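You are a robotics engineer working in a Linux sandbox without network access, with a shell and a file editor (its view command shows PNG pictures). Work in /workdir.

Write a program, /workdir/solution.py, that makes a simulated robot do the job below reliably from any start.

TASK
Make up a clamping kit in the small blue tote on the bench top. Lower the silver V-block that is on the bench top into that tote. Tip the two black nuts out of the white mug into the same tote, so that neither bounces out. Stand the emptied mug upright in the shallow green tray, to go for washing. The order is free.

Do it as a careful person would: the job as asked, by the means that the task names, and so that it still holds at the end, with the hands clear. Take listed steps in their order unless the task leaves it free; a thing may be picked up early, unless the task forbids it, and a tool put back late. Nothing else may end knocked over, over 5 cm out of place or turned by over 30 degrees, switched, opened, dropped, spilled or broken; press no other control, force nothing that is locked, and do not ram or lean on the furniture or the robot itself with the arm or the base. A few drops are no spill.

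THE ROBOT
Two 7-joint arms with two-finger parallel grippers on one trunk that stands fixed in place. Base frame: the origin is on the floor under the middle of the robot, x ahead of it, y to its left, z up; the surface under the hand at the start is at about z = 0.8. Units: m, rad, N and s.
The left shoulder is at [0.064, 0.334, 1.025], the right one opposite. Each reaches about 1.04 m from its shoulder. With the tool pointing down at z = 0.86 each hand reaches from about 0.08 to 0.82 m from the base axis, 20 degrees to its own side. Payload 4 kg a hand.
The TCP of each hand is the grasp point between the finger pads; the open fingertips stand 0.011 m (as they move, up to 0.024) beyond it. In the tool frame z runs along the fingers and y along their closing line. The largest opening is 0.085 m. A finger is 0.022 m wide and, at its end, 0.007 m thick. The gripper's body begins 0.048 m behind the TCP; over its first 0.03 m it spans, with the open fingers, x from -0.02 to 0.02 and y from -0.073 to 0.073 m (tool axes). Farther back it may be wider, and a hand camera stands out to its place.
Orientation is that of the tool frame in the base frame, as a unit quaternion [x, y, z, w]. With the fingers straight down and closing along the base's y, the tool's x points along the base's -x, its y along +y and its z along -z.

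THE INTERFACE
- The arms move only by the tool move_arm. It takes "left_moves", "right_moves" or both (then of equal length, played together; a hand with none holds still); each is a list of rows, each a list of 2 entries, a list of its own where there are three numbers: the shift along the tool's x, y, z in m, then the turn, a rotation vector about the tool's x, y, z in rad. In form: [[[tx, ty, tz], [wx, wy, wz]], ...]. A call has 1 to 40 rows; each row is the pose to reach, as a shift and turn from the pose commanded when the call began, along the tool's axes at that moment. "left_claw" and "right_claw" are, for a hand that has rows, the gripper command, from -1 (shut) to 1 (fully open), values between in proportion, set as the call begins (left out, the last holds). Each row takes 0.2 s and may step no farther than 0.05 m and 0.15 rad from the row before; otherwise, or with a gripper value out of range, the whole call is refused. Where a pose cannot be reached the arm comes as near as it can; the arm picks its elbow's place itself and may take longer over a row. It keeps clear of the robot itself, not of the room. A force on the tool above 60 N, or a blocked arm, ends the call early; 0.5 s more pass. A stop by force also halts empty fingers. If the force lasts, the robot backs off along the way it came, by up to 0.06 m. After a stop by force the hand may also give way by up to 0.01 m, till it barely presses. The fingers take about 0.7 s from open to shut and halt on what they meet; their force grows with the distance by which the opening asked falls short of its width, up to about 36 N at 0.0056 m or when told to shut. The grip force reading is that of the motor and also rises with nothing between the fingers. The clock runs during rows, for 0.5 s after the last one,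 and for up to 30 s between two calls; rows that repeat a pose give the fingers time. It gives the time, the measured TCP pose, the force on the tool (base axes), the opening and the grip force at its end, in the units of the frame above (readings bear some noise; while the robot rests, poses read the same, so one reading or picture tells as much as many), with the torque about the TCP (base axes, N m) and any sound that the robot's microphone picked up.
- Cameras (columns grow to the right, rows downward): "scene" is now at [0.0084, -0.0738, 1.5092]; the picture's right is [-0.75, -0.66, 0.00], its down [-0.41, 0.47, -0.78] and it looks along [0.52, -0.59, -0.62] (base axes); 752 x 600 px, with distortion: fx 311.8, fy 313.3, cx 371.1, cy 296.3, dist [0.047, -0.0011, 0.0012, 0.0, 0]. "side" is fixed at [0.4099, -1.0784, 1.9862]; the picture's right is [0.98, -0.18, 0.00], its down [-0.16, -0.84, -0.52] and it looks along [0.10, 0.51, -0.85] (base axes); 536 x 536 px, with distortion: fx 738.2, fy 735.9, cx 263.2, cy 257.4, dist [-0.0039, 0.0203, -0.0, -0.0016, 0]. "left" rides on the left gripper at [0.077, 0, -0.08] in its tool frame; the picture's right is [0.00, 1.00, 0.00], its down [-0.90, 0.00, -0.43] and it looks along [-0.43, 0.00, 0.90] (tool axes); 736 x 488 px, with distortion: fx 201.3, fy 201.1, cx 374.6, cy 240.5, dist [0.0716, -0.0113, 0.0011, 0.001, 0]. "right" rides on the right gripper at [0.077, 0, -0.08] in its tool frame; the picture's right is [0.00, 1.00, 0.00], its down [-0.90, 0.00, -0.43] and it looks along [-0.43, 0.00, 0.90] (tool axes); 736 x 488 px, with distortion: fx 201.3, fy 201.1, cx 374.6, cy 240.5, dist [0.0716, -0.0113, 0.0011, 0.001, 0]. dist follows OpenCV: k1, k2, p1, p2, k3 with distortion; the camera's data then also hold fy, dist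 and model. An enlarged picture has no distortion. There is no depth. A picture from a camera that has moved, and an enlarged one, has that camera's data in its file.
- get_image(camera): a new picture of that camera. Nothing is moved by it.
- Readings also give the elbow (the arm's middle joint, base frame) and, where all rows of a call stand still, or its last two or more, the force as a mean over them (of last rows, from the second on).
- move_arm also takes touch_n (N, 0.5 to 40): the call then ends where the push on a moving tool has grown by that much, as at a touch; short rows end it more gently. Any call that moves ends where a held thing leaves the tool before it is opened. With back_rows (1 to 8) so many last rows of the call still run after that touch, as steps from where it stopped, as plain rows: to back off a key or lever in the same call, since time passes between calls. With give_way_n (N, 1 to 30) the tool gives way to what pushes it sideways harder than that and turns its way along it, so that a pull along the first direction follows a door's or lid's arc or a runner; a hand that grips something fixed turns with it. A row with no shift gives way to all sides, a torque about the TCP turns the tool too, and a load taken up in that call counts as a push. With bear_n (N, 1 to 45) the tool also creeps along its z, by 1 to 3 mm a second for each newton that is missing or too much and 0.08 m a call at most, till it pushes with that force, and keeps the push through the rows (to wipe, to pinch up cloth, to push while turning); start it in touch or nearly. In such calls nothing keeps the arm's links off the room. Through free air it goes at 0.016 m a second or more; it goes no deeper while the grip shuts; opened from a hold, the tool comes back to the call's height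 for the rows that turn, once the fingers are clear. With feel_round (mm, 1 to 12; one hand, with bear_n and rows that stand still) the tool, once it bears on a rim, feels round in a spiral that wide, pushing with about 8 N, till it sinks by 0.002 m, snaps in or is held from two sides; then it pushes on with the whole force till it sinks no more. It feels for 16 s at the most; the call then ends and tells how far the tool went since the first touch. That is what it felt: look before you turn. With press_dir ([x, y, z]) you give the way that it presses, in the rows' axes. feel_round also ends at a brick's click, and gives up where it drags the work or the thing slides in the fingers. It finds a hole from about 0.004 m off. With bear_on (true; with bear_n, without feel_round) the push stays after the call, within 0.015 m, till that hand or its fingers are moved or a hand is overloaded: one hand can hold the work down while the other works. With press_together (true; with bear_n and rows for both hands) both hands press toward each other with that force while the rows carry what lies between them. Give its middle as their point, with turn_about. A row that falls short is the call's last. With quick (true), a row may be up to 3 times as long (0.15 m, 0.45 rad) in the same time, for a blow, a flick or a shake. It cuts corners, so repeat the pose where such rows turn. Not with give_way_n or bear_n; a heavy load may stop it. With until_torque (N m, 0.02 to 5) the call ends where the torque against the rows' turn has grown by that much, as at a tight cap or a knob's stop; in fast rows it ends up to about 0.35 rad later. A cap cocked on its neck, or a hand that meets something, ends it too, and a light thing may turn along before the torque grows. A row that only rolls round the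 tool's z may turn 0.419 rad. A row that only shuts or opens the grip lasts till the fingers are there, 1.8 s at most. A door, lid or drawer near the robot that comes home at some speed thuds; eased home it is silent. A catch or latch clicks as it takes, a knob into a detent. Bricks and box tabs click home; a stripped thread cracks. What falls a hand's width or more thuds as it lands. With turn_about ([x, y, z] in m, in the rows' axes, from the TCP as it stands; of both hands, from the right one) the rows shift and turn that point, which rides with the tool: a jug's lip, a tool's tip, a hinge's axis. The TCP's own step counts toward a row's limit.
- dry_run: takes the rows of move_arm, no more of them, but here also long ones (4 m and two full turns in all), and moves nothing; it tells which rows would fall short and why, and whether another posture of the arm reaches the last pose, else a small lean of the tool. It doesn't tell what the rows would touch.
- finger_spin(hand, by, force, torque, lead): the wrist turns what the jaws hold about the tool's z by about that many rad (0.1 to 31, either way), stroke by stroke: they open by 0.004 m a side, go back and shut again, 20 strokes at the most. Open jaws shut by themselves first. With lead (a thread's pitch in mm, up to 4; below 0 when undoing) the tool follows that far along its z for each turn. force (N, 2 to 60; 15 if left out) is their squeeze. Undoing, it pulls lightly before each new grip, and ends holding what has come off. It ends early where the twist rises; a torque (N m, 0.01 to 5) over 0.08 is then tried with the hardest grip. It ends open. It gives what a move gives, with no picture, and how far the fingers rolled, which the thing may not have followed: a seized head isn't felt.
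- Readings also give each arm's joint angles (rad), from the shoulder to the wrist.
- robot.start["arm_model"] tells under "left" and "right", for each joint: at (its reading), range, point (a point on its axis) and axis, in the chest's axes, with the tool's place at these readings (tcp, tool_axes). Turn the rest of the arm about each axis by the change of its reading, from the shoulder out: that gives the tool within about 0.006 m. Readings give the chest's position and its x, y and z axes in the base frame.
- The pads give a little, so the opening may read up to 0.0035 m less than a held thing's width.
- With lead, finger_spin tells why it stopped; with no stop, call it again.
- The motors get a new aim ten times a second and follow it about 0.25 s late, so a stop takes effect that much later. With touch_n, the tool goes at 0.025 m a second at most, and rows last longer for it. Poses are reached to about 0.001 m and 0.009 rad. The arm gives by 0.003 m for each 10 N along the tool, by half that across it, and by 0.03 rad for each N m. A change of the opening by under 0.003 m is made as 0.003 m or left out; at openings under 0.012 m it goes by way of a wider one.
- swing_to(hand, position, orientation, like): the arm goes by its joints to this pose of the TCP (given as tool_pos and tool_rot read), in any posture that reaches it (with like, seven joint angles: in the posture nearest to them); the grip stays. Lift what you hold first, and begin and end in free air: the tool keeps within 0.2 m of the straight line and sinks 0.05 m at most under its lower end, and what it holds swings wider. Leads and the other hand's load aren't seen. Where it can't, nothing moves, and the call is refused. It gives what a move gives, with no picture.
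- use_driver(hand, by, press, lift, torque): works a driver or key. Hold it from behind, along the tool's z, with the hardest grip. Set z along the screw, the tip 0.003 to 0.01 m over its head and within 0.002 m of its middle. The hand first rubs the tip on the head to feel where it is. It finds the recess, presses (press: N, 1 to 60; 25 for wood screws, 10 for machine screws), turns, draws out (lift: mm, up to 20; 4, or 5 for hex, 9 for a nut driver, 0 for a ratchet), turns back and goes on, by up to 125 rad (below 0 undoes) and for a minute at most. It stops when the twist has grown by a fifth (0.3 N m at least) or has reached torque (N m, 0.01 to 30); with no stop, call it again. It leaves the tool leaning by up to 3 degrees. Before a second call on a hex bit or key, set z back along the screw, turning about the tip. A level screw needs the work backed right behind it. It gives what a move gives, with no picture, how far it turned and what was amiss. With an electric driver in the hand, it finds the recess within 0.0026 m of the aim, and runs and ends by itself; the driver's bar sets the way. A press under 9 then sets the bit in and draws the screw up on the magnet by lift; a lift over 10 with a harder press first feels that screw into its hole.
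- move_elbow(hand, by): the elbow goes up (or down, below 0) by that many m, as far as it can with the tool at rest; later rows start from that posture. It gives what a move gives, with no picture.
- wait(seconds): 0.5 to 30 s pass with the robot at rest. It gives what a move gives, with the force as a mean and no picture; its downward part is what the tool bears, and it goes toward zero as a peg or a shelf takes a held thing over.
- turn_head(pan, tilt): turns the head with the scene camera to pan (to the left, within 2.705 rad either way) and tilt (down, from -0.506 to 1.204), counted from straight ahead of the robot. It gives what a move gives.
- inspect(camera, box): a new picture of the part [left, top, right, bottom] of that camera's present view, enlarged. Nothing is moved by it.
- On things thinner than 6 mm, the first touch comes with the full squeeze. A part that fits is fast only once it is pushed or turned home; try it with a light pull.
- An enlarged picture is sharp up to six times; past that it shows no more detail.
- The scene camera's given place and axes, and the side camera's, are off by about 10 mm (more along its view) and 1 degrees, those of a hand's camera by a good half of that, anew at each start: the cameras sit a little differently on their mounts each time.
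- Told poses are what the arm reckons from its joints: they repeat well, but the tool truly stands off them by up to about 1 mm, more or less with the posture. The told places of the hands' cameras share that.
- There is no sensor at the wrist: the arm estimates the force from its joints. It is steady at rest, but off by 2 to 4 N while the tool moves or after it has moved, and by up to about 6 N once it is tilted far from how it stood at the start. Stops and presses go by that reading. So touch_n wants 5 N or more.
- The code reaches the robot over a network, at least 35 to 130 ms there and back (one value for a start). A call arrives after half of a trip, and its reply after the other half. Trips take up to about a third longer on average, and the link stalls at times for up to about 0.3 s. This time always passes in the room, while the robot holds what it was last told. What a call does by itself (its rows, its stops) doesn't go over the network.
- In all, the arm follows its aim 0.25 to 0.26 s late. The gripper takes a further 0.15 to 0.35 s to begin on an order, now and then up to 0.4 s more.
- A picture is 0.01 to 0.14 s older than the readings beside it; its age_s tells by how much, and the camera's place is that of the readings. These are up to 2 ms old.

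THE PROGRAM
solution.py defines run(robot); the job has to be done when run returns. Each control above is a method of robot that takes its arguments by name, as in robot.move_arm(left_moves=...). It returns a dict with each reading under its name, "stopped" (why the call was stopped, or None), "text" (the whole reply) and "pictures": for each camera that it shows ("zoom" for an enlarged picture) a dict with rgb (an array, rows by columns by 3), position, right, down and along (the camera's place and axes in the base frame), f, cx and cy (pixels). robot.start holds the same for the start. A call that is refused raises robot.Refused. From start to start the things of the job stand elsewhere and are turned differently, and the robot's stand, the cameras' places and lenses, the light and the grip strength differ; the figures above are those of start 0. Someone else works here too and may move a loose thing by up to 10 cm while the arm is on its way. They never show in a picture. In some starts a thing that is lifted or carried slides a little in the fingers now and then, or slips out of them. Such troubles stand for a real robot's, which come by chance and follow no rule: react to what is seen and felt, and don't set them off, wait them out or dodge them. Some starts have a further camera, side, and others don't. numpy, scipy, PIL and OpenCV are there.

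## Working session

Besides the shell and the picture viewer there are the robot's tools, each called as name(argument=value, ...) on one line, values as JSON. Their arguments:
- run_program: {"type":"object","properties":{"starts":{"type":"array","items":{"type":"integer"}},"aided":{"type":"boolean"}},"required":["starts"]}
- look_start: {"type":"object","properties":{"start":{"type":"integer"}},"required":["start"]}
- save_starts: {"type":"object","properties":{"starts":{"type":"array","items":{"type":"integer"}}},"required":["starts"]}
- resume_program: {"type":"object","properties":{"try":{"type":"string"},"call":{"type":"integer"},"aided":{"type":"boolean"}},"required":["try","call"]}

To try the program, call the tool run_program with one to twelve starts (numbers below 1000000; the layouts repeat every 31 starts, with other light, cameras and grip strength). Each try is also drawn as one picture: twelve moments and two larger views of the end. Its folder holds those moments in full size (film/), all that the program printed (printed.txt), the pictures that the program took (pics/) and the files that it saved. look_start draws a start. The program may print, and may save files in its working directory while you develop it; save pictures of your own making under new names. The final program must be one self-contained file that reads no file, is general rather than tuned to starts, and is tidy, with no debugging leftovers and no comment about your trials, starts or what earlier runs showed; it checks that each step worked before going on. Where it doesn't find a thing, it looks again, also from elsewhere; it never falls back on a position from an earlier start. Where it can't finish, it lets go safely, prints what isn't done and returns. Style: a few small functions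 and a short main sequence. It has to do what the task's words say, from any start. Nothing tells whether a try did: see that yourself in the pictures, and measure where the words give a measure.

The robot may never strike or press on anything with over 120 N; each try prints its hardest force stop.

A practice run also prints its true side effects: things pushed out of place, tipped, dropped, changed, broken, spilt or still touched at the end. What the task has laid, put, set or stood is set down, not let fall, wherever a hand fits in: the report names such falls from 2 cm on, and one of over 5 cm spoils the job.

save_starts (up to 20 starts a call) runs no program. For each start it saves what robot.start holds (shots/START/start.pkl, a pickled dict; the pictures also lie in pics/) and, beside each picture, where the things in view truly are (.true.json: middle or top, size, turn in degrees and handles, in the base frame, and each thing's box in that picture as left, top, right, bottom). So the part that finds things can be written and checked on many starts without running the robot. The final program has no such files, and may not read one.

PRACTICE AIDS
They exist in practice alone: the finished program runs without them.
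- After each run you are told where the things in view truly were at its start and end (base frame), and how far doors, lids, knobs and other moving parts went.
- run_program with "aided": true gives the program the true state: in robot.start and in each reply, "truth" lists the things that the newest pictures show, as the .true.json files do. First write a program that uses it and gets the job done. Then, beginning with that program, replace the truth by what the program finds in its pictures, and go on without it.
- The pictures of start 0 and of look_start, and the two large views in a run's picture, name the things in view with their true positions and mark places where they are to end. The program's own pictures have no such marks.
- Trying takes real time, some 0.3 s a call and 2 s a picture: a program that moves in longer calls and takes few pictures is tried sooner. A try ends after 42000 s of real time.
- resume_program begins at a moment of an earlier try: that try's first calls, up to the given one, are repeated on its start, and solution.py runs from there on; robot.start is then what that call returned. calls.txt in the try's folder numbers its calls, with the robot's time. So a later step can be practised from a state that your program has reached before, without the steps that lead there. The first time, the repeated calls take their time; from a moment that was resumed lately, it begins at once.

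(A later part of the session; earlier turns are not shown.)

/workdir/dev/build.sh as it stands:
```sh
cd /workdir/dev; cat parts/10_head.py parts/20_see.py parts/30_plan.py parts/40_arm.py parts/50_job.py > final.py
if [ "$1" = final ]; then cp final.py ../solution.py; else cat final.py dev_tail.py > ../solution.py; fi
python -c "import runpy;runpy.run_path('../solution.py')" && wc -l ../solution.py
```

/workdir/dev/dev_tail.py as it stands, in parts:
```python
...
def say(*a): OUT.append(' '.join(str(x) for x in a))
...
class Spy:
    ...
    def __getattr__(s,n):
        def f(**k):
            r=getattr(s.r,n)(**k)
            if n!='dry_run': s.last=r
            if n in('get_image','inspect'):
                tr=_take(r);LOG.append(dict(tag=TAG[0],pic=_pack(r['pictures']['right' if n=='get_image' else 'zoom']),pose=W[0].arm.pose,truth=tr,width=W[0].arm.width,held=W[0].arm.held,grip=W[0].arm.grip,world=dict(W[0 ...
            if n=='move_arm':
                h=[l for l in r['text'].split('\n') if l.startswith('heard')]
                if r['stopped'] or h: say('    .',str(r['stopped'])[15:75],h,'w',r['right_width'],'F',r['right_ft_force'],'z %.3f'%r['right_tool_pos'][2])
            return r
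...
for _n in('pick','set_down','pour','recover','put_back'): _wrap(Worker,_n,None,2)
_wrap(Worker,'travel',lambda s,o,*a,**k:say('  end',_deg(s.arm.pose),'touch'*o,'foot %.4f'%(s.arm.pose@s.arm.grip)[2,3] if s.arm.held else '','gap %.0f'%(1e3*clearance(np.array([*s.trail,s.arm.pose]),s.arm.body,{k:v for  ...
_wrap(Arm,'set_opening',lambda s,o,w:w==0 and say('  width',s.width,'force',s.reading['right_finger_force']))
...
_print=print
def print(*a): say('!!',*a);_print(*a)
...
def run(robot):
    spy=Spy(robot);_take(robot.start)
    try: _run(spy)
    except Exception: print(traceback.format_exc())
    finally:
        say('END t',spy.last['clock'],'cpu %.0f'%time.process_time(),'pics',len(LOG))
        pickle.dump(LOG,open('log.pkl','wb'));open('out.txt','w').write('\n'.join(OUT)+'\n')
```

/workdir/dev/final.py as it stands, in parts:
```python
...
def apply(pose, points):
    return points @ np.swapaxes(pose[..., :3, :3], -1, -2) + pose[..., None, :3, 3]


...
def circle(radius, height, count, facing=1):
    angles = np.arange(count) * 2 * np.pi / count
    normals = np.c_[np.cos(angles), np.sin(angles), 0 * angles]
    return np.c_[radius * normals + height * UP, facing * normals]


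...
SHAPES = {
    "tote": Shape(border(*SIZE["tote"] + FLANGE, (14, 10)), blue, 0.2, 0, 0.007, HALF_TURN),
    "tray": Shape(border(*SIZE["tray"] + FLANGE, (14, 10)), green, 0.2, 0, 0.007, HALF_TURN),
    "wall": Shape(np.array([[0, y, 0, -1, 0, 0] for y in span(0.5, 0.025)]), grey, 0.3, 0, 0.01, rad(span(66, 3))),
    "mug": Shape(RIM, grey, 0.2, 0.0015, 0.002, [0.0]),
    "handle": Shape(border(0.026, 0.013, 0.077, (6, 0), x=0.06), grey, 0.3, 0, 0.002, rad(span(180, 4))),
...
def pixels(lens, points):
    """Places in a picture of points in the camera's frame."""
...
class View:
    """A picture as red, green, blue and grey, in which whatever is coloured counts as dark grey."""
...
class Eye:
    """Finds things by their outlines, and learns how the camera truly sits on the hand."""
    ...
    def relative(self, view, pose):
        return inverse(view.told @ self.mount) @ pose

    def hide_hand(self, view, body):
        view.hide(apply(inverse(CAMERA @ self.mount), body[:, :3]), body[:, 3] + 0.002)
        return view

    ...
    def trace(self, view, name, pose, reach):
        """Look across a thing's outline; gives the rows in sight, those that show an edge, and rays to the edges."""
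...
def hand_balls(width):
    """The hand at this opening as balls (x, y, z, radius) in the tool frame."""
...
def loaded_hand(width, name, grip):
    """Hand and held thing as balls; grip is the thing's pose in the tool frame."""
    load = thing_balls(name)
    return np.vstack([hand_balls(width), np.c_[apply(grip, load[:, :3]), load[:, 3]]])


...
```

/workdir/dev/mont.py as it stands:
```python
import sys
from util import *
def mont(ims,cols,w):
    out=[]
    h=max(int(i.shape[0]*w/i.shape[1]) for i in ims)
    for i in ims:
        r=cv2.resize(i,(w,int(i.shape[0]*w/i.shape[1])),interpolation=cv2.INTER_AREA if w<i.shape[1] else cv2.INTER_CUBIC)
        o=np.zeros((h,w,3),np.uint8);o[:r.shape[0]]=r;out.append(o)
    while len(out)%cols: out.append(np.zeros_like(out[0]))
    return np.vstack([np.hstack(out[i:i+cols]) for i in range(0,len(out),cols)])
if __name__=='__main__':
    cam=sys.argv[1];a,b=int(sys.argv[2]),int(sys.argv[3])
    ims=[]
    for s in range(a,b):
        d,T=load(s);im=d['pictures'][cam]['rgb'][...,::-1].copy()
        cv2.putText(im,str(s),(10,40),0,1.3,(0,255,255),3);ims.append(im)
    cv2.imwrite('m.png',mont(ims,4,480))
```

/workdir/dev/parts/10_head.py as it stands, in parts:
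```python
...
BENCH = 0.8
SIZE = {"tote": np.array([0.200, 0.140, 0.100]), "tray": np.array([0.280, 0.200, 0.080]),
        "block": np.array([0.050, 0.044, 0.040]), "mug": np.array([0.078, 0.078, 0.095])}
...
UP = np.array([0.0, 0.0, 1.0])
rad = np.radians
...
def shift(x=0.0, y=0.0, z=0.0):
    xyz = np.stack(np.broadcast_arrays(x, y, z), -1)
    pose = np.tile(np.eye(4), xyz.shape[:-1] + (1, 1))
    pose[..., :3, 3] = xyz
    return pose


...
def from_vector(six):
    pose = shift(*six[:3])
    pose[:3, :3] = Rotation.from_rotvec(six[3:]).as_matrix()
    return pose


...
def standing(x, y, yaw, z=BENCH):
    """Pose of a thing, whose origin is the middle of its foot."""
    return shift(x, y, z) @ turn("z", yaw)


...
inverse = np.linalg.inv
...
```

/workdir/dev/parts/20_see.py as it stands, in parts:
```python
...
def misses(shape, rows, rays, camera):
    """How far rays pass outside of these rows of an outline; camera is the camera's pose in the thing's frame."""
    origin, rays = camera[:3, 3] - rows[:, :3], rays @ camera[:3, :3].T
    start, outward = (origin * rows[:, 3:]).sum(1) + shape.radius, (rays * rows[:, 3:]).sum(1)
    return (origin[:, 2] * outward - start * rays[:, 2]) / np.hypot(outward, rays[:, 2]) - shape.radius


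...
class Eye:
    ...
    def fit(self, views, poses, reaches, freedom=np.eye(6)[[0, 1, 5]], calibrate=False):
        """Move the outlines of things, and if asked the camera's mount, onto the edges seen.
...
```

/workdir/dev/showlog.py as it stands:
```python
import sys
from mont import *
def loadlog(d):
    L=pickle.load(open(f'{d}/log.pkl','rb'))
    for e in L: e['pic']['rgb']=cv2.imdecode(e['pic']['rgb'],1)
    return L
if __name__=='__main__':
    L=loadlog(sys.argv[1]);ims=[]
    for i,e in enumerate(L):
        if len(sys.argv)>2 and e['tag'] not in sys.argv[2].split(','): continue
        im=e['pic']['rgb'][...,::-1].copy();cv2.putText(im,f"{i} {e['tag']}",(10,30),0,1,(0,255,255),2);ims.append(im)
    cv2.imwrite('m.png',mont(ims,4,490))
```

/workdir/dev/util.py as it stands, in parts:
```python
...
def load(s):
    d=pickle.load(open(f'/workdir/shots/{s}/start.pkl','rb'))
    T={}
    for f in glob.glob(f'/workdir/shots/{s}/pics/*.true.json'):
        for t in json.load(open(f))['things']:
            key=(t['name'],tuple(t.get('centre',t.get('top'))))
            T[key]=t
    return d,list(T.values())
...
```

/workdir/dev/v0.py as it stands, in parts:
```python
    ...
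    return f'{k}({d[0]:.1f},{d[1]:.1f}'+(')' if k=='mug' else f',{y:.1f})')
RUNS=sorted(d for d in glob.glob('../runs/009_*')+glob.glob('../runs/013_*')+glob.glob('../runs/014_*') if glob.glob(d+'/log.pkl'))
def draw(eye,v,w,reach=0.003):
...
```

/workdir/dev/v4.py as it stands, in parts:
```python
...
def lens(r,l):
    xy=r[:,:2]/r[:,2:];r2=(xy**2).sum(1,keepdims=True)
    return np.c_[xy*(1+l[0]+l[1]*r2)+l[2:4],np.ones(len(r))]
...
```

run_program(starts=[37,23,20], aided=true)

```text
start 37: the program crashed; ended at 87 s after 62 calls; force stops 0; side effects: none; picture: runs/015_start37/film.png
truly, at the start (base frame, m): vee block middle [0.747, -0.521, 0.82], turned -124.0 degrees; small parts tote middle [0.405, -0.634, 0.85], turned 42.0 degrees; mug middle [0.571, -0.438, 0.847], turned -90.0 degrees; tee nut middle [0.571, -0.436, 0.816], turned -90.0 degrees; flange nut middle [0.571, -0.404, 0.815], turned -90.0 degrees; finished parts tote top [0.791, -0.224, 0.805], turned -69.0 degrees; die block middle [0.472, -0.091, 0.81], turned -89.0 degrees; die block middle [0.471, -0.001, 0.81], turned -93.0 degrees; die block middle [0.472, -0.179, 0.81], turned -90.0 degrees; die block middle [0.551, -0.09, 0.81], turned -88.0 degrees; die block middle [0.551, -0.002, 0.81], turned -88.0 degrees; die block middle [0.552, -0.179, 0.81], turned -89.0 degrees; die block middle [0.473, -0.272, 0.81], turned -91.0 degrees; die block middle [0.552, -0.271, 0.81], turned -86.0 degrees
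truly, at the end (base frame, m): vee block middle [0.417, -0.623, 0.825], turned -109.0 degrees; small parts tote middle [0.405, -0.634, 0.85], turned 42.0 degrees; mug middle [0.571, -0.438, 0.847], turned -90.0 degrees; tee nut middle [0.571, -0.436, 0.816], turned -90.0 degrees; flange nut middle [0.571, -0.404, 0.815], turned -90.0 degrees; finished parts tote top [0.791, -0.224, 0.805], turned -69.0 degrees; die block middle [0.552, -0.271, 0.81], turned -86.0 degrees; die block middle [0.473, -0.272, 0.81], turned -91.0 degrees; die block middle [0.552, -0.179, 0.81], turned -89.0 degrees; die block middle [0.472, -0.179, 0.81], turned -90.0 degrees; grinding room bench first drawer middle [0.496, -0.287, 0.671], slid to 0.0 (shut 0.0, open 0.372); die block middle [0.551, -0.09, 0.81], turned -88.0 degrees; die block middle [0.472, -0.091, 0.81], turned -89.0 degrees; finished parts tote middle [0.791, -0.224, 0.84], turned -69.0 degrees
truly, parts that move: grinding room bench first drawer slides from 0 (shut) to 372 (open) mm: 0 at the start, 0 to 0 on the way, 0 at the end; grinding room bench second drawer slides from 0 (shut) to 372 (open) mm: 0 at the start, 0 to 0 on the way, 0 at the end
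Traceback (most recent call last):
  File "solution.py", line 1082, in run
    try: _run(spy)
         ~~~~^^^^^
  File "solution.py", line 1008, in run
    if not persist(worker, step, 16):
           ~~~~~~~^^^^^^^^^^^^^^^^^^
  File "solution.py", line 994, in persist
    if step(worker):
       ~~~~^^^^^^^^
  File "solution.py", line 964, in empty_and_stand_mug
    elif worker.scene.lies_in("mug", "tray") and not is_full():
         ~~~~~~~~~~~~~~~~~~~~^^^^^^^^^^^^^^^
  File "solution.py", line 827, in lies_in
    self.locate(name)
    ~~~~~~~~~~~^^^^^^
  File "solution.py", line 1058, in f
    out=old(self,*a,**k)
  File "solution.py", line 820, in locate
    if self.sight(name) == "found":
       ~~~~~~~~~~^^^^^^
  File "solution.py", line 1059, in f
    if after: after(self,out,*a,**k)
              ~~~~~^^^^^^^^^^^^^^^^^
  File "solution.py", line 1064, in _sight
    def _sight(s,o,n): say('  #%d'%(len(LOG)-1),o,_err(n,s.world[n]),*FITS,'nuts'*s.nuts_in_mug*(n=='mug'));FITS.clear()
                                                                           ~~~~~~^~~~~~~~~~~~~~
TypeError: can't multiply sequence by non-int of type 'numpy.bool'

Traceback (most recent call last):
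  File "solution.py", line 1085, in run
    say('END t',spy.last['clock'],'cpu %.0f'%time.process_time(),'pics',len(LOG))
                ~~~~~~~~^^^^^^^^^
KeyError: 'clock'

start 23: the program crashed; ended at 88 s after 62 calls; force stops 0; side effects: none; picture: runs/015_start23/film.png
truly, at the start (base frame, m): vee block middle [0.5, -0.719, 0.82], turned 156.0 degrees; small parts tote middle [0.45, -0.593, 0.85], turned 180.0 degrees; mug middle [0.422, -0.438, 0.847], turned -90.0 degrees; tee nut middle [0.422, -0.436, 0.816], turned -90.0 degrees; flange nut middle [0.422, -0.404, 0.815], turned -90.0 degrees; finished parts tote top [0.592, -0.269, 0.805], turned 83.0 degrees; die block middle [0.401, -0.002, 0.81], turned -88.0 degrees; die block middle [0.402, -0.09, 0.81], turned -88.0 degrees; die block middle [0.321, -0.001, 0.81], turned -93.0 degrees; die block middle [0.322, -0.091, 0.81], turned -89.0 degrees; die block middle [0.323, -0.272, 0.81], turned -91.0 degrees; die block middle [0.402, -0.179, 0.81], turned -89.0 degrees; die block middle [0.402, -0.271, 0.81], turned -86.0 degrees; die block middle [0.322, -0.179, 0.81], turned -90.0 degrees
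truly, at the end (base frame, m): vee block middle [0.435, -0.593, 0.825], turned -148.0 degrees; small parts tote middle [0.45, -0.593, 0.85], turned 180.0 degrees; mug middle [0.422, -0.438, 0.847], turned -90.0 degrees; tee nut middle [0.422, -0.436, 0.816], turned -90.0 degrees; flange nut middle [0.422, -0.404, 0.815], turned -90.0 degrees; finished parts tote top [0.592, -0.269, 0.805], turned 83.0 degrees; die block middle [0.402, -0.271, 0.81], turned -86.0 degrees; die block middle [0.323, -0.272, 0.81], turned -91.0 degrees; die block middle [0.402, -0.179, 0.81], turned -89.0 degrees; die block middle [0.322, -0.179, 0.81], turned -90.0 degrees; finished parts tote middle [0.592, -0.269, 0.84], turned 83.0 degrees; die block middle [0.402, -0.09, 0.81], turned -88.0 degrees; die block middle [0.322, -0.091, 0.81], turned -89.0 degrees; grinding room bench first drawer middle [0.496, -0.287, 0.671], slid to 0.0 (shut 0.0, open 0.372)
truly, parts that move: grinding room bench first drawer slides from 0 (shut) to 372 (open) mm: 0 at the start, 0 to 0 on the way, 0 at the end; grinding room bench second drawer slides from 0 (shut) to 372 (open) mm: 0 at the start, 0 to 0 on the way, 0 at the end
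Traceback (most recent call last):
  File "solution.py", line 1082, in run
    try: _run(spy)
         ~~~~^^^^^
  File "solution.py", line 1008, in run
    if not persist(worker, step, 16):
           ~~~~~~~^^^^^^^^^^^^^^^^^^
  File "solution.py", line 994, in persist
    if step(worker):
       ~~~~^^^^^^^^
  File "solution.py", line 964, in empty_and_stand_mug
    elif worker.scene.lies_in("mug", "tray") and not is_full():
         ~~~~~~~~~~~~~~~~~~~~^^^^^^^^^^^^^^^
  File "solution.py", line 827, in lies_in
    self.locate(name)
    ~~~~~~~~~~~^^^^^^
  File "solution.py", line 1058, in f
    out=old(self,*a,**k)
  File "solution.py", line 820, in locate
    if self.sight(name) == "found":
       ~~~~~~~~~~^^^^^^
  File "solution.py", line 1059, in f
    if after: after(self,out,*a,**k)
              ~~~~~^^^^^^^^^^^^^^^^^
  File "solution.py", line 1064, in _sight
    def _sight(s,o,n): say('  #%d'%(len(LOG)-1),o,_err(n,s.world[n]),*FITS,'nuts'*s.nuts_in_mug*(n=='mug'));FITS.clear()
                                                                           ~~~~~~^~~~~~~~~~~~~~
TypeError: can't multiply sequence by non-int of type 'numpy.bool'

Traceback (most recent call last):
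  File "solution.py", line 1085, in run
    say('END t',spy.last['clock'],'cpu %.0f'%time.process_time(),'pics',len(LOG))
                ~~~~~~~~^^^^^^^^^
KeyError: 'clock'

start 20: the program crashed; ended at 103 s after 72 calls; force stops 0; side effects: none; picture: runs/015_start20/film.png
truly, at the start (base frame, m): vee block middle [1.003, -0.099, 0.82], turned 117.0 degrees; small parts tote middle [0.942, -0.284, 0.85], turned -34.0 degrees; mug middle [0.746, -0.166, 0.847], turned -45.0 degrees; tee nut middle [0.745, -0.164, 0.816], turned -45.0 degrees; flange nut middle [0.722, -0.142, 0.815], turned -45.0 degrees; finished parts tote top [0.649, 0.154, 0.805], turned 123.0 degrees; die block middle [0.559, -0.119, 0.81], turned -46.0 degrees; die block middle [0.493, -0.054, 0.81], turned -45.0 degrees; die block middle [0.366, 0.072, 0.81], turned -48.0 degrees; die block middle [0.43, 0.009, 0.81], turned -43.0 degrees; die block middle [0.424, 0.128, 0.81], turned -43.0 degrees; die block middle [0.486, 0.066, 0.81], turned -42.0 degrees; die block middle [0.615, -0.063, 0.81], turned -41.0 degrees
truly, at the end (base frame, m): vee block middle [0.845, -0.3, 0.825], turned 113.0 degrees; small parts tote middle [0.855, -0.314, 0.85], turned -35.0 degrees; mug middle [0.746, -0.166, 0.847], turned -45.0 degrees; tee nut middle [0.745, -0.164, 0.816], turned -45.0 degrees; flange nut middle [0.722, -0.142, 0.815], turned -45.0 degrees; finished parts tote top [0.649, 0.154, 0.805], turned 123.0 degrees; die block middle [0.615, -0.063, 0.81], turned -41.0 degrees; die block middle [0.559, -0.119, 0.81], turned -46.0 degrees; die block middle [0.549, 0.003, 0.81], turned -44.0 degrees; die block middle [0.493, -0.054, 0.81], turned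 -45.0 degrees; grinding room bench first drawer middle [0.695, -0.134, 0.671], slid to 0.0 (shut 0.0, open 0.372); die block middle [0.486, 0.066, 0.81], turned -42.0 degrees; die block middle [0.43, 0.009, 0.81], turned -43.0 degrees; finished parts tote middle [0.649, 0.154, 0.84], turned 123.0 degrees; die block middle [0.424, 0.128, 0.81], turned -43.0 degrees
truly, parts that move: grinding room bench first drawer slides from 0 (shut) to 372 (open) mm: 0 at the start, 0 to 0 on the way, 0 at the end
stow_block: on the way to the tote: stopped in row 2 (right hand): the force on the tool changed by as much as was asked; the commanded pose now lies on the row's line, as far along as the tool got
Traceback (most recent call last):
  File "solution.py", line 1082, in run
    try: _run(spy)
         ~~~~^^^^^
  File "solution.py", line 1008, in run
    if not persist(worker, step, 16):
           ~~~~~~~^^^^^^^^^^^^^^^^^^
  File "solution.py", line 994, in persist
    if step(worker):
       ~~~~^^^^^^^^
  File "solution.py", line 964, in empty_and_stand_mug
    elif worker.scene.lies_in("mug", "tray") and not is_full():
         ~~~~~~~~~~~~~~~~~~~~^^^^^^^^^^^^^^^
  File "solution.py", line 827, in lies_in
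    self.locate(name)
    ~~~~~~~~~~~^^^^^^
  File "solution.py", line 1058, in f
    out=old(self,*a,**k)
  File "solution.py", line 820, in locate
    if self.sight(name) == "found":
       ~~~~~~~~~~^^^^^^
  File "solution.py", line 1059, in f
    if after: after(self,out,*a,**k)
              ~~~~~^^^^^^^^^^^^^^^^^
  File "solution.py", line 1064, in _sight
    def _sight(s,o,n): say('  #%d'%(len(LOG)-1),o,_err(n,s.world[n]),*FITS,'nuts'*s.nuts_in_mug*(n=='mug'));FITS.clear()
                                                                           ~~~~~~^~~~~~~~~~~~~~
TypeError: can't multiply sequence by non-int of type 'numpy.bool'

Traceback (most recent call last):
  File "solution.py", line 1085, in run
    say('END t',spy.last['clock'],'cpu %.0f'%time.process_time(),'pics',len(LOG))
                ~~~~~~~~^^^^^^^^^
KeyError: 'clock'
```

```bash
cd /workdir/dev; ls parts; ls ../runs | tail -4; python - <<'E'
s=open('dev_tail.py').read()
s=s.replace("'nuts'*s.nuts_in_mug*(n=='mug')","'nuts' if s.nuts_in_mug and n=='mug' else ''")
s=s.replace("if n!='dry_run': s.last=r","if 'clock' in r: s.last=r")
s=s.replace("'touch'*o,","'touch' if o else '',")
s=s.replace("except Exception: print(traceback.format_exc())","except Exception: say(traceback.format_exc());_print(traceback.format_exc()[-300:])")
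open('dev_tail.py','w').write(s)
E
sh build.sh; grep -n "nuts_in_mug and\|'clock' in r" dev_tail.py | cut -c1-120
```

```text
10_head.py
20_see.py
30_plan.py
40_arm.py
50_job.py
014_start56
015_start20
015_start23
015_start37
1086 ../solution.py
31:            if 'clock' in r: s.last=r
51:def _sight(s,o,n): say('  #%d'%(len(LOG)-1),o,_err(n,s.world[n]),*FITS,'nuts' if s.nuts_in_mug and n=='mug' else '');
```

run_program(starts=[37,23,20], aided=true)

```text
start 37: the program ran to its end; ended at 171 s after 117 calls; force stops 0; side effects: none; picture: runs/016_start37/film.png
truly, at the start (base frame, m): vee block middle [0.747, -0.521, 0.82], turned -124.0 degrees; small parts tote middle [0.405, -0.634, 0.85], turned 42.0 degrees; mug middle [0.571, -0.438, 0.847], turned -90.0 degrees; tee nut middle [0.571, -0.436, 0.816], turned -90.0 degrees; flange nut middle [0.571, -0.404, 0.815], turned -90.0 degrees; finished parts tote top [0.791, -0.224, 0.805], turned -69.0 degrees; die block middle [0.472, -0.091, 0.81], turned -89.0 degrees; die block middle [0.471, -0.001, 0.81], turned -93.0 degrees; die block middle [0.472, -0.179, 0.81], turned -90.0 degrees; die block middle [0.551, -0.09, 0.81], turned -88.0 degrees; die block middle [0.551, -0.002, 0.81], turned -88.0 degrees; die block middle [0.552, -0.179, 0.81], turned -89.0 degrees; die block middle [0.473, -0.272, 0.81], turned -91.0 degrees; die block middle [0.552, -0.271, 0.81], turned -86.0 degrees
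truly, at the end (base frame, m): vee block middle [0.418, -0.624, 0.825], turned -107.0 degrees; small parts tote middle [0.404, -0.635, 0.85], turned 42.0 degrees; mug middle [0.849, -0.263, 0.852], turned -47.0 degrees; tee nut middle [0.387, -0.711, 0.817], turned -3.0 degrees; flange nut middle [0.355, -0.698, 0.817], turned -43.0 degrees; finished parts tote top [0.791, -0.224, 0.805], turned -69.0 degrees; die block middle [0.473, -0.272, 0.81], turned -91.0 degrees; die block middle [0.552, -0.271, 0.81], turned -86.0 degrees; die block middle [0.472, -0.179, 0.81], turned -90.0 degrees; die block middle [0.552, -0.179, 0.81], turned -89.0 degrees
truly, parts that move: grinding room bench first drawer slides from 0 (shut) to 372 (open) mm: 0 at the start, 0 to 0 on the way, 0 at the end; grinding room bench second drawer slides from 0 (shut) to 372 (open) mm: 0 at the start, 0 to 0 on the way, 0 at the end

start 23: the program ran to its end; ended at 174 s after 114 calls; force stops 0; side effects: none; picture: runs/016_start23/film.png
truly, at the start (base frame, m): vee block middle [0.5, -0.719, 0.82], turned 156.0 degrees; small parts tote middle [0.45, -0.593, 0.85], turned 180.0 degrees; mug middle [0.422, -0.438, 0.847], turned -90.0 degrees; tee nut middle [0.422, -0.436, 0.816], turned -90.0 degrees; flange nut middle [0.422, -0.404, 0.815], turned -90.0 degrees; finished parts tote top [0.592, -0.269, 0.805], turned 83.0 degrees; die block middle [0.401, -0.002, 0.81], turned -88.0 degrees; die block middle [0.402, -0.09, 0.81], turned -88.0 degrees; die block middle [0.321, -0.001, 0.81], turned -93.0 degrees; die block middle [0.322, -0.091, 0.81], turned -89.0 degrees; die block middle [0.323, -0.272, 0.81], turned -91.0 degrees; die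 block middle [0.402, -0.179, 0.81], turned -89.0 degrees; die block middle [0.402, -0.271, 0.81], turned -86.0 degrees; die block middle [0.322, -0.179, 0.81], turned -90.0 degrees
truly, at the end (base frame, m): vee block middle [0.437, -0.593, 0.825], turned -148.0 degrees; small parts tote middle [0.45, -0.593, 0.85], turned 180.0 degrees; mug middle [0.601, -0.263, 0.852], turned 33.0 degrees; tee nut middle [0.382, -0.552, 0.814], turned -117.0 degrees; flange nut middle [0.378, -0.587, 0.813], turned -82.0 degrees; finished parts tote top [0.592, -0.269, 0.805], turned 83.0 degrees; die block middle [0.402, -0.271, 0.81], turned -86.0 degrees; die block middle [0.323, -0.272, 0.81], turned -91.0 degrees; die block middle [0.402, -0.179, 0.81], turned -89.0 degrees; finished parts tote middle [0.592, -0.269, 0.84], turned 83.0 degrees; die block middle [0.322, -0.179, 0.81], turned -90.0 degrees
truly, parts that move: grinding room bench first drawer slides from 0 (shut) to 372 (open) mm: 0 at the start, 0 to 0 on the way, 0 at the end; grinding room bench second drawer slides from 0 (shut) to 372 (open) mm: 0 at the start, 0 to 0 on the way, 0 at the end

start 20: the program ran to its end; ended at 200 s after 138 calls; force stops 0; side effects: none; picture: runs/016_start20/film.png
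truly, at the start (base frame, m): vee block middle [1.003, -0.099, 0.82], turned 117.0 degrees; small parts tote middle [0.942, -0.284, 0.85], turned -34.0 degrees; mug middle [0.746, -0.166, 0.847], turned -45.0 degrees; tee nut middle [0.745, -0.164, 0.816], turned -45.0 degrees; flange nut middle [0.722, -0.142, 0.815], turned -45.0 degrees; finished parts tote top [0.649, 0.154, 0.805], turned 123.0 degrees; die block middle [0.559, -0.119, 0.81], turned -46.0 degrees; die block middle [0.493, -0.054, 0.81], turned -45.0 degrees; die block middle [0.366, 0.072, 0.81], turned -48.0 degrees; die block middle [0.43, 0.009, 0.81], turned -43.0 degrees; die block middle [0.424, 0.128, 0.81], turned -43.0 degrees; die block middle [0.486, 0.066, 0.81], turned -42.0 degrees; die block middle [0.615, -0.063, 0.81], turned -41.0 degrees
truly, at the end (base frame, m): vee block middle [0.883, -0.355, 0.825], turned 102.0 degrees; small parts tote middle [0.864, -0.346, 0.85], turned -34.0 degrees; mug middle [0.633, 0.234, 0.852], turned 42.0 degrees; tee nut middle [0.843, -0.301, 0.814], turned -115.0 degrees; flange nut middle [0.788, -0.314, 0.817], turned 58.0 degrees; finished parts tote top [0.649, 0.154, 0.805], turned 123.0 degrees
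truly, parts that move: grinding room bench first drawer slides from 0 (shut) to 372 (open) mm: 0 at the start, 0 to 0 on the way, 0 at the end
stow_block: on the way to the block: it is not where it was
stow_block: on the way to the tote: it is not where it was
```

```bash
cd /workdir/runs; for d in 016_*; do echo "== $d"; cat $d/out.txt | cut -c1-200; done
```

```text
== 016_start20
> survey  t 14 cpu 0
  survey tote[-1.1,-0.4,-0.3] tray[-0.6,-0.3,0.4] mug[-0.2,-1.3,1.0] wall(0.950,0.190,45) block[-1.0,-1.0,-3.0] mount [-0.9 -3.7 -7.6  3.2  5.   0.9]
> locate block t 43 cpu 5
   ~~ tote moved by [-78. -63.] tilt 0
  #7 found block[-3.5,0.0,-0.3] 0.72/1.00 0.72/1.00 1.00/1.00 1.00/1.00 
> pick block t 49 cpu 5
  #8 found block[-1.2,-0.1,-0.0] 0.84/1.00 0.84/1.00 
  #9 found block[-1.4,0.3,-0.2] 0.91/1.00 0.91/1.00 
  #10 missing block[-1.4,0.3,-0.2] 0.69/1.00 0.69/1.00 0.75/1.00 0.75/1.00 
!! stow_block: on the way to the block: it is not where it was
> recover  t 64 cpu 10
> locate block t 66 cpu 10
  #11 found block[-4.0,1.2,-1.1] 0.66/1.00 0.66/1.00 1.00/1.00 1.00/1.00 
> pick block t 68 cpu 10
  #12 found block[-1.0,0.2,-0.0] 0.84/1.00 0.84/1.00 
  #13 found block[-1.3,0.3,0.0] 0.91/1.00 0.91/1.00 
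  #14 found block[-1.2,0.3,-0.1] 0.91/1.00 0.91/1.00 
  end az3 lean48 roll12   gap 8
  width 0.0511 force 41.3
> set_down tote t 91 cpu 17
  #15 missing tote[76.9,62.6,-0.3] 0.06/0.62 0.23/0.46 
!! stow_block: on the way to the tote: it is not where it was
> recover  t 94 cpu 18
> locate tote t 95 cpu 18
  #16 found tote[-0.8,-0.1,0.1] 0.12/0.71 0.92/0.92 
> set_down tote t 97 cpu 18
  #17 found tote[-0.5,-0.1,0.1] 0.67/0.67 0.67/0.67 
  #18 found tote[-0.7,-0.3,0.1] 0.62/0.62 0.62/0.62 
    . 2 (right hand): the force on the tool changed by as much as  [] w 0.0509 F [2.1, -0.1, -2.3] z 0.857
  end az-3 lean23 roll10 touch foot 0.8184 gap 12
> locate block t 115 cpu 19
  #19 found block[-0.9,-0.5,-0.3] 0.97/1.00 0.97/1.00 
  #20 found tote[-0.5,-0.1,0.1] 0.88/0.88 0.88/0.88 
> locate mug t 116 cpu 20
  #21 found mug[0.1,-1.6,1.0] 0.97/1.00 0.97/1.00 nuts
> pick mug t 119 cpu 20
  #22 found mug[-0.4,-1.4,1.0] 0.72/1.00 0.78/1.00 nuts
  #23 found mug[-0.3,-1.6,1.0] 0.81/1.00 0.78/1.00 nuts
  #24 found mug[-0.3,-1.4,1.0] 0.86/1.00 0.86/1.00 nuts
  end az-9 lean69 roll-0   gap 71
  width 0.0763 force 43.4
> pour  t 142 cpu 22
  #25 held tilt 0 depth 44 nuts 0 [ 1.  0. -1.]
  #26 found tote[-0.5,0.0,-0.2] 0.40/0.40 0.40/0.40 
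  #27 hidden tote[-0.5,0.0,-0.2] 0.31/0.31 0.31/0.31 
    .  ['heard: thud'] w 0.0763 F [0.6, -1.9, -4.1] z 0.959
    .  ['heard: thud'] w 0.0763 F [0.3, -1.7, -4.4] z 0.962
  end az-1 lean73 roll32  foot 0.9948 gap 15
  #28 held tilt 1 depth 43 empty 0 [ 2. -0. -2.]
> set_down tray t 167 cpu 25
  #29 held tilt 1 depth 43 empty 0 [ 3. -0. -2.]
  #30 hidden tray[-0.6,-0.3,0.4] 0.00/0.00 0.00/0.38 
  #31 hidden tray[-0.6,-0.3,0.4] 0.04/0.04 0.00/0.27 
    . 2 (right hand): the force on the tool changed by as much as  [] w 0.0763 F [-0.9, -1.5, -2.9] z 0.856
  end az49 lean68 roll0 touch foot 0.8040 gap -1
> locate mug t 189 cpu 30
  #32 found mug[0.4,0.2,2.0] 1.00/1.00 1.00/1.00 
  #33 found tray[-0.8,-0.2,0.4] 0.90/0.90 0.90/0.90 
  #34 found tote[-0.4,-1.0,-0.1] 1.00/1.00 1.00/1.00 
  #35 count 3
END t 200.0 cpu 31 pics 36
== 016_start23
> survey  t 16 cpu 0
  survey tote[-1.4,0.6,-0.1] tray[-1.4,0.5,-0.3] mug[-1.6,-0.6,-2.0] wall(0.920,-0.690,0) block[-2.0,1.0,0.0] mount [  5.9   0.8  -4.3  -5.1  -6.8 -13.5]
> locate block t 42 cpu 5
  #7 found block[-0.8,0.2,0.1] 1.00/1.00 1.00/1.00 
> pick block t 48 cpu 5
  #8 found block[-1.0,0.3,0.1] 0.81/1.00 0.81/1.00 
  #9 found block[-0.8,0.1,0.2] 0.81/1.00 0.81/1.00 
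  #10 found block[-0.4,-0.3,0.1] 0.81/1.00 0.81/1.00 
  end az-79 lean0 roll0   gap 14
  width 0.0499 force 41.8
> set_down tote t 67 cpu 7
  #11 found tote[-1.3,0.4,-0.0] 0.69/0.71 0.69/0.71 
  #12 found tote[-1.3,0.6,-0.0] 0.67/0.67 0.67/0.67 
    . 2 (right hand): the force on the tool changed by as much as  [] w 0.0499 F [-0.6, 1.0, -1.9] z 0.844
  end az-112 lean0 roll0 touch foot 0.8105 gap 17
> locate block t 84 cpu 9
  #13 found block[-0.8,0.2,0.3] 1.00/1.00 1.00/1.00 
  #14 found tote[-1.6,0.4,-0.1] 0.81/0.85 0.81/0.85 
> locate mug t 86 cpu 9
  #15 found mug[-1.0,-0.7,-2.0] 0.94/1.00 0.94/1.00 nuts
> pick mug t 88 cpu 9
  #16 found mug[-1.4,-0.7,-2.0] 0.89/1.00 0.86/1.00 nuts
  #17 found mug[-0.9,-0.8,-2.0] 0.94/1.00 0.94/1.00 nuts
  #18 found mug[-0.9,-0.7,-2.0] 0.97/1.00 0.97/1.00 nuts
  end az-114 lean42 roll0   gap 11
  width 0.0787 force 41.5
> pour  t 111 cpu 12
  #19 held tilt 0 depth 27 nuts 0 [ 1. -3.  2.]
  #20 found tote[-1.1,-1.0,-0.2] 0.42/0.42 0.42/0.42 
  #21 found tote[-0.6,-0.7,-0.1] 0.40/0.40 0.40/0.40 
    .  ['heard: thud'] w 0.0775 F [-0.6, -1.6, -3.8] z 1.012
    .  ['heard: thud'] w 0.0775 F [-1.4, -1.9, -2.4] z 1.014
  end az78 lean118 roll-50  foot 1.0587 gap 13
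  #22 held tilt 0 depth 20 empty 1 [ 4. -2.  2.]
> set_down tray t 144 cpu 24
  #23 held tilt 0 depth 20 empty 1 [ 4. -2.  1.]
  #24 found tray[-0.7,0.3,-0.5] 0.50/0.50 0.50/0.50 
  #25 found tray[-1.3,0.4,-0.3] 0.56/0.56 0.56/0.56 
    . 2 (right hand): the force on the tool changed by as much as  [] w 0.0775 F [-1.8, -0.7, -1.3] z 0.889
  end az0 lean43 roll-0 touch foot 0.8136 gap 31
> locate mug t 165 cpu 26
  #26 found mug[-0.5,1.1,-1.0] 1.00/1.00 1.00/1.00 
  #27 found tray[-1.7,0.6,-0.3] 0.98/0.98 0.98/0.98 
  #28 found tote[-1.1,0.3,-0.1] 1.00/1.00 1.00/1.00 
  #29 count 2
END t 173.5 cpu 26 pics 30
== 016_start37
> survey  t 17 cpu 0
  survey tote[0.0,2.0,-0.1] tray[1.2,2.1,0.5] mug[0.5,1.1,2.0] wall(0.920,-0.820,0) block[1.0,3.0,-2.0] mount [-5.6  4.   1.   7.   9.9 -2.3]
> locate block t 40 cpu 6
  #7 found block[0.2,1.9,-0.4] 1.00/1.00 1.00/1.00 
> pick block t 47 cpu 6
  #8 found block[0.7,1.7,-0.4] 1.00/1.00 1.00/1.00 
  #9 found block[0.6,1.9,-0.2] 0.88/1.00 0.88/1.00 
  #10 found block[2.2,0.4,-1.6] 0.72/1.00 0.72/1.00 0.88/1.00 0.88/1.00 
  end az-15 lean4 roll-0   gap 68
  width 0.0499 force 21.2
> set_down tote t 66 cpu 8
  #11 found tote[-0.3,2.1,-0.1] 0.67/0.67 0.67/0.67 
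  #12 found tote[-0.2,2.2,-0.2] 0.58/0.58 0.58/0.58 
    . 2 (right hand): the force on the tool changed by as much as  [] w 0.0499 F [-1.0, 1.9, -3.9] z 0.837
  end az22 lean4 roll0 touch foot 0.8045 gap 16
> locate block t 83 cpu 9
  #13 found block[1.0,2.8,-0.0] 1.00/1.00 1.00/1.00 
  #14 found tote[0.5,2.0,-0.1] 0.83/0.85 0.83/0.85 
> locate mug t 85 cpu 10
  #15 found mug[0.1,1.4,-2.0] 0.92/1.00 0.94/1.00 nuts
> pick mug t 87 cpu 10
  #16 found mug[1.1,-0.0,-2.0] 0.83/1.00 0.83/1.00 nuts
  #17 found mug[0.8,0.7,-2.0] 0.92/1.00 0.92/1.00 nuts
  #18 found mug[1.3,-0.1,-2.0] 0.97/1.00 0.97/1.00 nuts
  end az-69 lean69 roll0   gap 83
  width 0.0781 force 21.9
> pour  t 108 cpu 13
  #19 held tilt 0 depth 45 nuts 0 [-1. -1. -1.]
  #20 hidden tote[0.5,2.0,-0.1] 0.33/0.33 0.31/0.31 
  #21 hidden tote[0.5,2.0,-0.1] 0.31/0.31 0.31/0.31 
    .  ['heard: thud'] w 0.0781 F [-1.5, -0.2, -4.4] z 0.949
  end az97 lean61 roll3  foot 0.9817 gap 15
  #22 held tilt 1 depth 44 empty 0 [-1. -2. -1.]
> set_down tray t 142 cpu 19
  #23 held tilt 1 depth 44 empty 0 [-1. -2. -2.]
  #24 hidden tray[1.2,2.1,0.5] 0.00/0.00 0.00/0.21 
  #25 hidden tray[1.2,2.1,0.5] 0.08/0.08 0.06/0.12 
    . 2 (right hand): the force on the tool changed by as much as  [] w 0.0781 F [-2.2, 0.5, -1.6] z 0.854
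  end az-42 lean69 roll0 touch foot 0.8035 gap 8
> locate mug t 162 cpu 21
  #26 found mug[0.4,0.7,-1.0] 0.97/1.00 0.97/1.00 
  #27 found tray[0.1,2.3,0.4] 0.85/0.88 0.85/0.88 
  #28 missing tote[1.5,3.0,-0.1] 0.58/1.00 0.58/1.00 
  #29 count 3
END t 170.7 cpu 21 pics 30
```

```bash
cd /workdir/dev; cat > pics.py <<'E'
"""python pics.py RUN:idx,idx ... -> m.png with the world's outlines drawn"""
import sys
from showlog import *
exec(open('final.py').read())
def rebuild(e,hide=True):
    eye=Eye();eye.mount=e['mount'];v=View(e['pic'])
    body=loaded_hand(e['width'],e['held'],e['grip']) if e['held'] else hand_balls(e['width'])
    return eye,(eye.hide_hand(v,body) if hide else v)
def draw(eye,v,w):
    im=v.lens['rgb'].copy();h=np.isnan(v.colours[...,0]);im[h]=im[h]//4*3;im[h,0]+=30
    for k,p in w.items():
        if k=='wall': continue
        seen,found,rays=eye.trace(v,k,p,SHAPES[k].cell+.001)
        c=apply(eye.relative(v,p),SHAPES[k].outline[:,:3])
        for q,z,s,f in zip(pixels(v.lens,c),c[:,2],seen,found):
            if abs(q).max()<2000 and z>0: cv2.circle(im,tuple(int(t) for t in q*8),14,(255,255,0) if f else (255,0,0) if s else (0,255,255),-1,cv2.LINE_AA,3)
    return im[...,::-1].copy()
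if __name__=='__main__':
    ims=[]
    for a in sys.argv[1:]:
        d,idx=a.split(':');L=loadlog('../runs/'+d)
        for i in eval('['+idx+']'):
            e=L[i];im=draw(*rebuild(e),e['world']);cv2.putText(im,f"{d[4:]} #{i} {e['tag']}",(10,24),0,.8,(0,255,255),2);ims.append(im)
    cv2.imwrite('m.png',mont(ims,3,640))
E
python pics.py 016_start37:28,20,10 016_start20:7,10,15
```

```text
(no output)
```

View /workdir/dev/m.png

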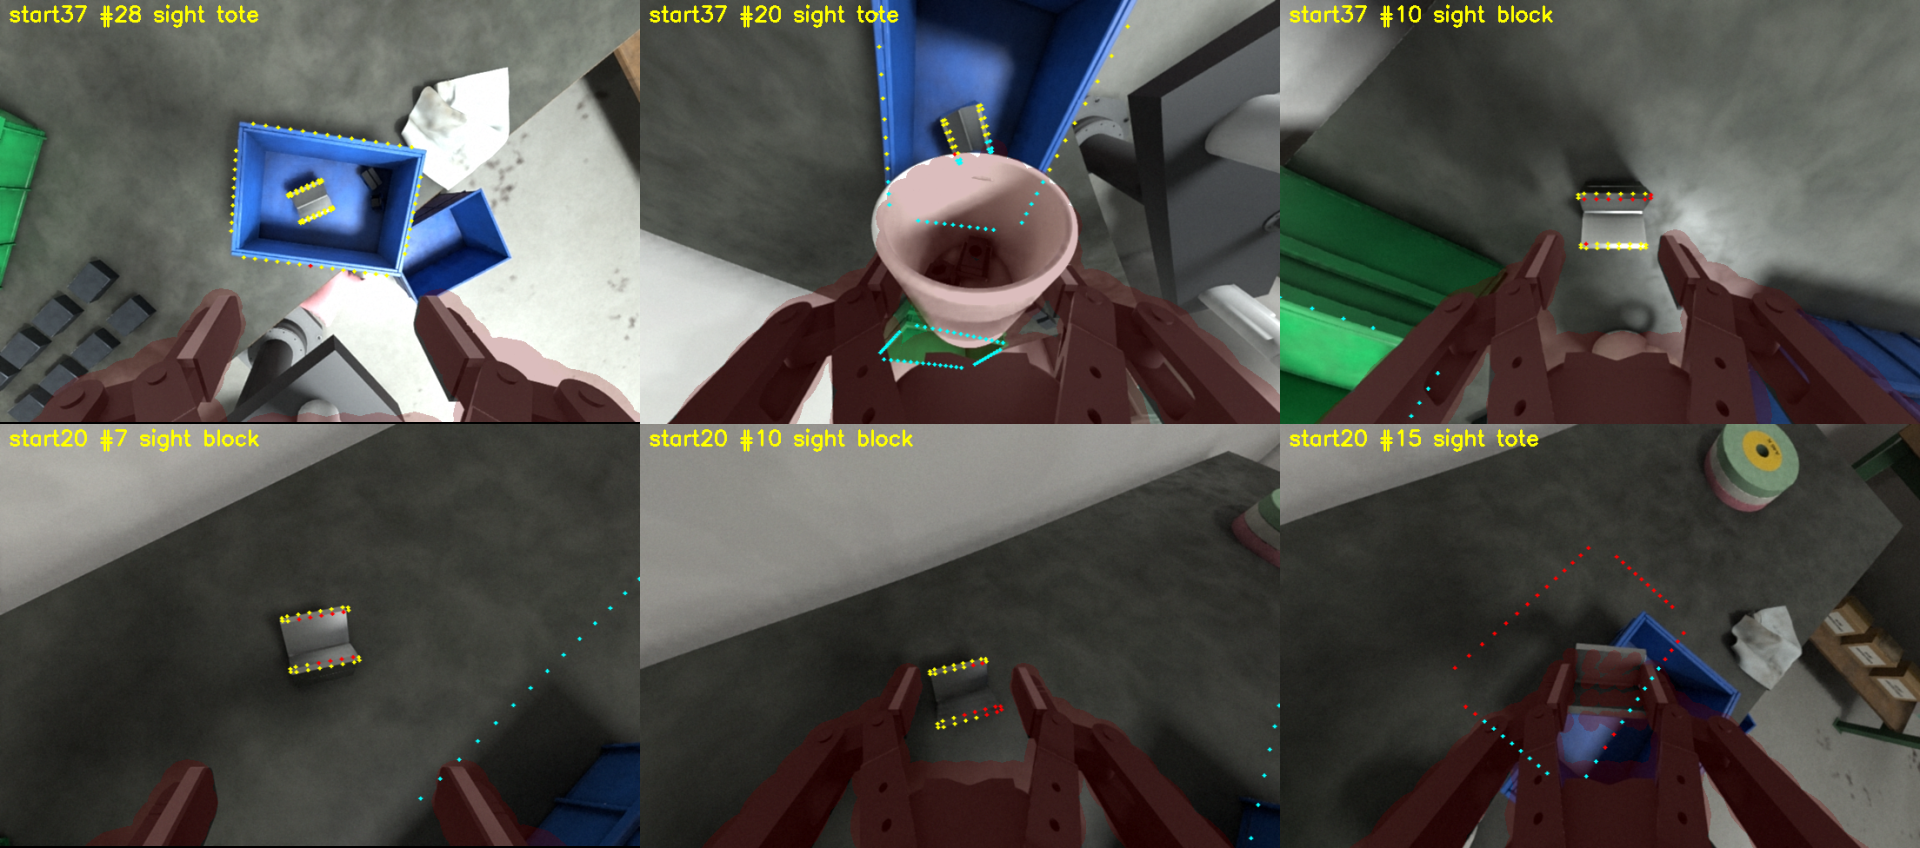

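```bash
cd /workdir/dev; python - <<'E'
from pics import *
np.set_printoptions(precision=1,suppress=True,linewidth=200)
L=loadlog('../runs/016_start37');e=L[28];eye,v=rebuild(e);p=e['world']['tote']
print(v.lens['f'],[t for t in e['truth'] if 'small' in t['name']],p[:3,3]*1e3)
for reach in(.028,.014,.007):
    q=eye.fit([v],{'tote':p},[reach])['tote'];s,f,r=eye.trace(v,'tote',p,reach)
    print(reach,(q-p)[:2,3]*1e3,misses(SHAPES['tote'],SHAPES['tote'].outline,r,inverse(eye.relative(v,p)))*1e3);p=q
c=pixels(v.lens,apply(eye.relative(v,p),SHAPES['tote'].outline[:,:3])).astype(int)
x,y=c[3];print(v.lens['rgb'][y-6:y+7,x].T); x,y=c[17];print(v.lens['rgb'][y-6:y+7,x].T)
E
```

```text
271.7 [{'name': 'small parts tote', 'centre': [0.404, -0.635, 0.85], 'size': [0.2, 0.14, 0.1], 'yaw': 42.0, 'tilt': 0, 'foot_top_z': [0.8, 0.9]}] [ 405.5 -632.   800. ]
0.028 [ 0.9 -0.9] [-0.5 -0.1  0.1  0.1  0.2  0.1  0.3  0.2  0.3  0.4  0.6  0.5  0.3  0.7 -6.1 -6.4 -6.2 -5.  -2.  -6.2 -1.9 -1.  -0.9 -0.7 -0.4 -0.5 -0.5 -0.5 -0.2  0.4 -0.1  0.4 -0.  -2.1 -5.7 -5.4 -5.1 -5.7 -1.4
 -1.4 -1.2 -1.2 -1.2 -1.1 -1.2 -0.4 -0.6 -1. ]
0.014 [ 0.1 -0.1] [-10.6 -11.2  -1.2  -0.9  -0.7  -0.6  -0.6  -0.7  -0.7  -0.8  -0.7  -0.6  -0.5  -0.4  -7.1  -7.1  -7.4  -7.4  -7.5  -7.5  -7.5  -8.   -8.1  -7.9   0.5   0.7   0.3   0.3  -6.9  -6.9  -6.9  -6.9  -7.
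  -7.   -7.2  -7.3  -7.4  -7.6  -1.9  -1.7  -1.6  -1.5  -1.4  -1.2  -0.9  -0.6  -0.7  -0.7]
0.007 [-1.4 -0. ] [-2.4 -1.8 -1.8 -1.4 -1.1 -0.9 -0.8 -0.8 -0.8 -0.6 -0.5 -0.4 -0.2 -0.  -6.1 -6.1 -6.5 -6.6 -6.8 -6.8 -6.9 -7.1  0.9  0.8  0.3  0.4 -0.1 -0.1 -5.8 -6.1 -6.2 -6.5 -6.5 -6.6 -6.8 -6.9 -7.  -7.  -2.2
 -2.  -1.8 -1.6 -1.3 -1.2 -1.  -0.6 -0.5 -0.4]
[[ 87  86  83  79  76  71  58  67 108 122 119 121 110]
 [ 90  88  86  82  79  76  72  98 158 186 186 186 173]
 [ 87  85  83  79  77  81  94 147 231 255 255 255 255]]
[[171 176 105 129 192 195 171 123 119 133 140 150 186]
 [224 227 156 179 240 240 210 147 128 130 124 119 138]
 [255 255 220 236 255 255 245 179 145 135 128 122 144]]
```

```bash
cd /workdir/dev; cat > g1.py <<'E'
from pics import *
import glob
NAMES=dict(block='vee block',tote='small parts tote',mug='mug',tray='finished parts tote')
MOUNTS=pickle.load(open('mounts.pkl','rb'))
def truth(e,w):
    tr=e['truth'] or []
    if isinstance(tr,dict): tr=tr['things']
    for k,n in NAMES.items():
        for t in tr:
            if t['name']==n:
                c=np.array(t.get('centre',t.get('top')));a=rad(t['yaw'])
                if k=='mug': c=c-0.019*np.array([np.cos(a),np.sin(a),0])
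                if c[2]<0.87 or k in('tote','tray'): w[k]=standing(c[0],c[1],a,BENCH+(0.005 if (k=='block' and c[2]>.823) or (k=='mug' and c[2]>.85) else 0))
                else: w.pop(k,None)
    return w
if __name__=='__main__':
  R=[];rng=np.random.default_rng(0)
  for d in sorted(glob.glob('../runs/016_*'))+sorted(MOUNTS):
    L=loadlog(d);T={}
    for i,e in enumerate(L):
        truth(e,T)
        if 'mount' not in e:
            if e['tag'] not in('home','survey','preblock','premug','placed','stood'): continue
            e.update(mount=from_vector(MOUNTS[d]),held=None)
        elif i<7: continue
        if e['pic']['f']>202: continue
        eye,v=rebuild(e)
        for k in('tote','tray','mug'):
            if k not in T or e['held']==k: continue
            cam=inverse(eye.relative(v,T[k]))[:3,3]-SIZE[k][2]*UP
            seen,found,_=eye.trace(v,k,T[k],0.008)
            a=rng.uniform(0,7);r=rng.uniform(.04,.1);s2,f2,_=eye.trace(v,k,shift(r*np.cos(a),r*np.sin(a))@T[k],0.008)
            R.append((k,d[8:],i,e['tag'],seen.sum(),found.sum(),np.degrees(np.arctan2(cam[2],np.hypot(*cam[:2]))),np.linalg.norm(cam),s2.sum(),f2.sum()))
  for k in('tote','tray','mug'):
    Q=[r for r in R if r[0]==k and r[4]>=8];Q.sort(key=lambda r:r[5]/r[4]);print(k,len(Q))
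    for r in Q[:9]: print('  ',*r[1:6],'el %.0f d %.2f'%r[6:8])
    print('  displaced',np.percentile([r[9]/r[8] for r in R if r[0]==k and r[8]>=8 and r[6]>20],[25,50,75,90]).round(2))
E
python g1.py
```

```text
tote 140
   013_start37 3 survey 35 28 el 53 d 0.37
   014_start37 3 survey 35 28 el 53 d 0.37
   009_start6 3 survey 37 30 el 55 d 0.38
   013_start40 9 placed 31 29 el 72 d 0.18
   016_start37 14 sight tote 42 40 el 83 d 0.17
   009_start9 1 survey 21 20 el 51 d 0.36
   016_start20 24 sight mug 24 23 el 14 d 0.30
   016_start20 15 sight tote 11 11 el 62 d 0.21
   016_start20 16 sight tote 44 44 el 68 d 0.25
  displaced [0.   0.05 0.23 0.45]
tray 107
   014_start56 17 stood 19 15 el 74 d 0.19
   014_start37 17 stood 19 16 el 71 d 0.19
   009_start11 17 stood 26 23 el 71 d 0.24
   013_start56 11 premug 10 9 el 30 d 0.42
   009_start6 11 premug 17 16 el 36 d 0.37
   014_start2 22 stood 20 19 el 74 d 0.19
   009_start3 17 stood 25 24 el 71 d 0.25
   016_start37 27 sight tray 42 41 el 83 d 0.25
   016_start20 33 sight tray 43 43 el 74 d 0.26
  displaced [0.   0.   0.26 0.49]
mug 140
   013_start37 9 placed 11 7 el 31 d 0.28
   013_start22 0 home 36 26 el 62 d 0.45
   009_start7 0 home 36 28 el 70 d 0.40
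   013_start20 0 home 36 28 el 45 d 0.55
   013_start37 0 home 36 28 el 68 d 0.41
   009_start1 0 home 36 29 el 71 d 0.42
   009_start6 0 home 36 29 el 69 d 0.42
   013_start30 0 home 36 29 el 44 d 0.55
   014_start37 0 home 36 29 el 68 d 0.41
  displaced [0.08 0.19 0.25 0.39]
```

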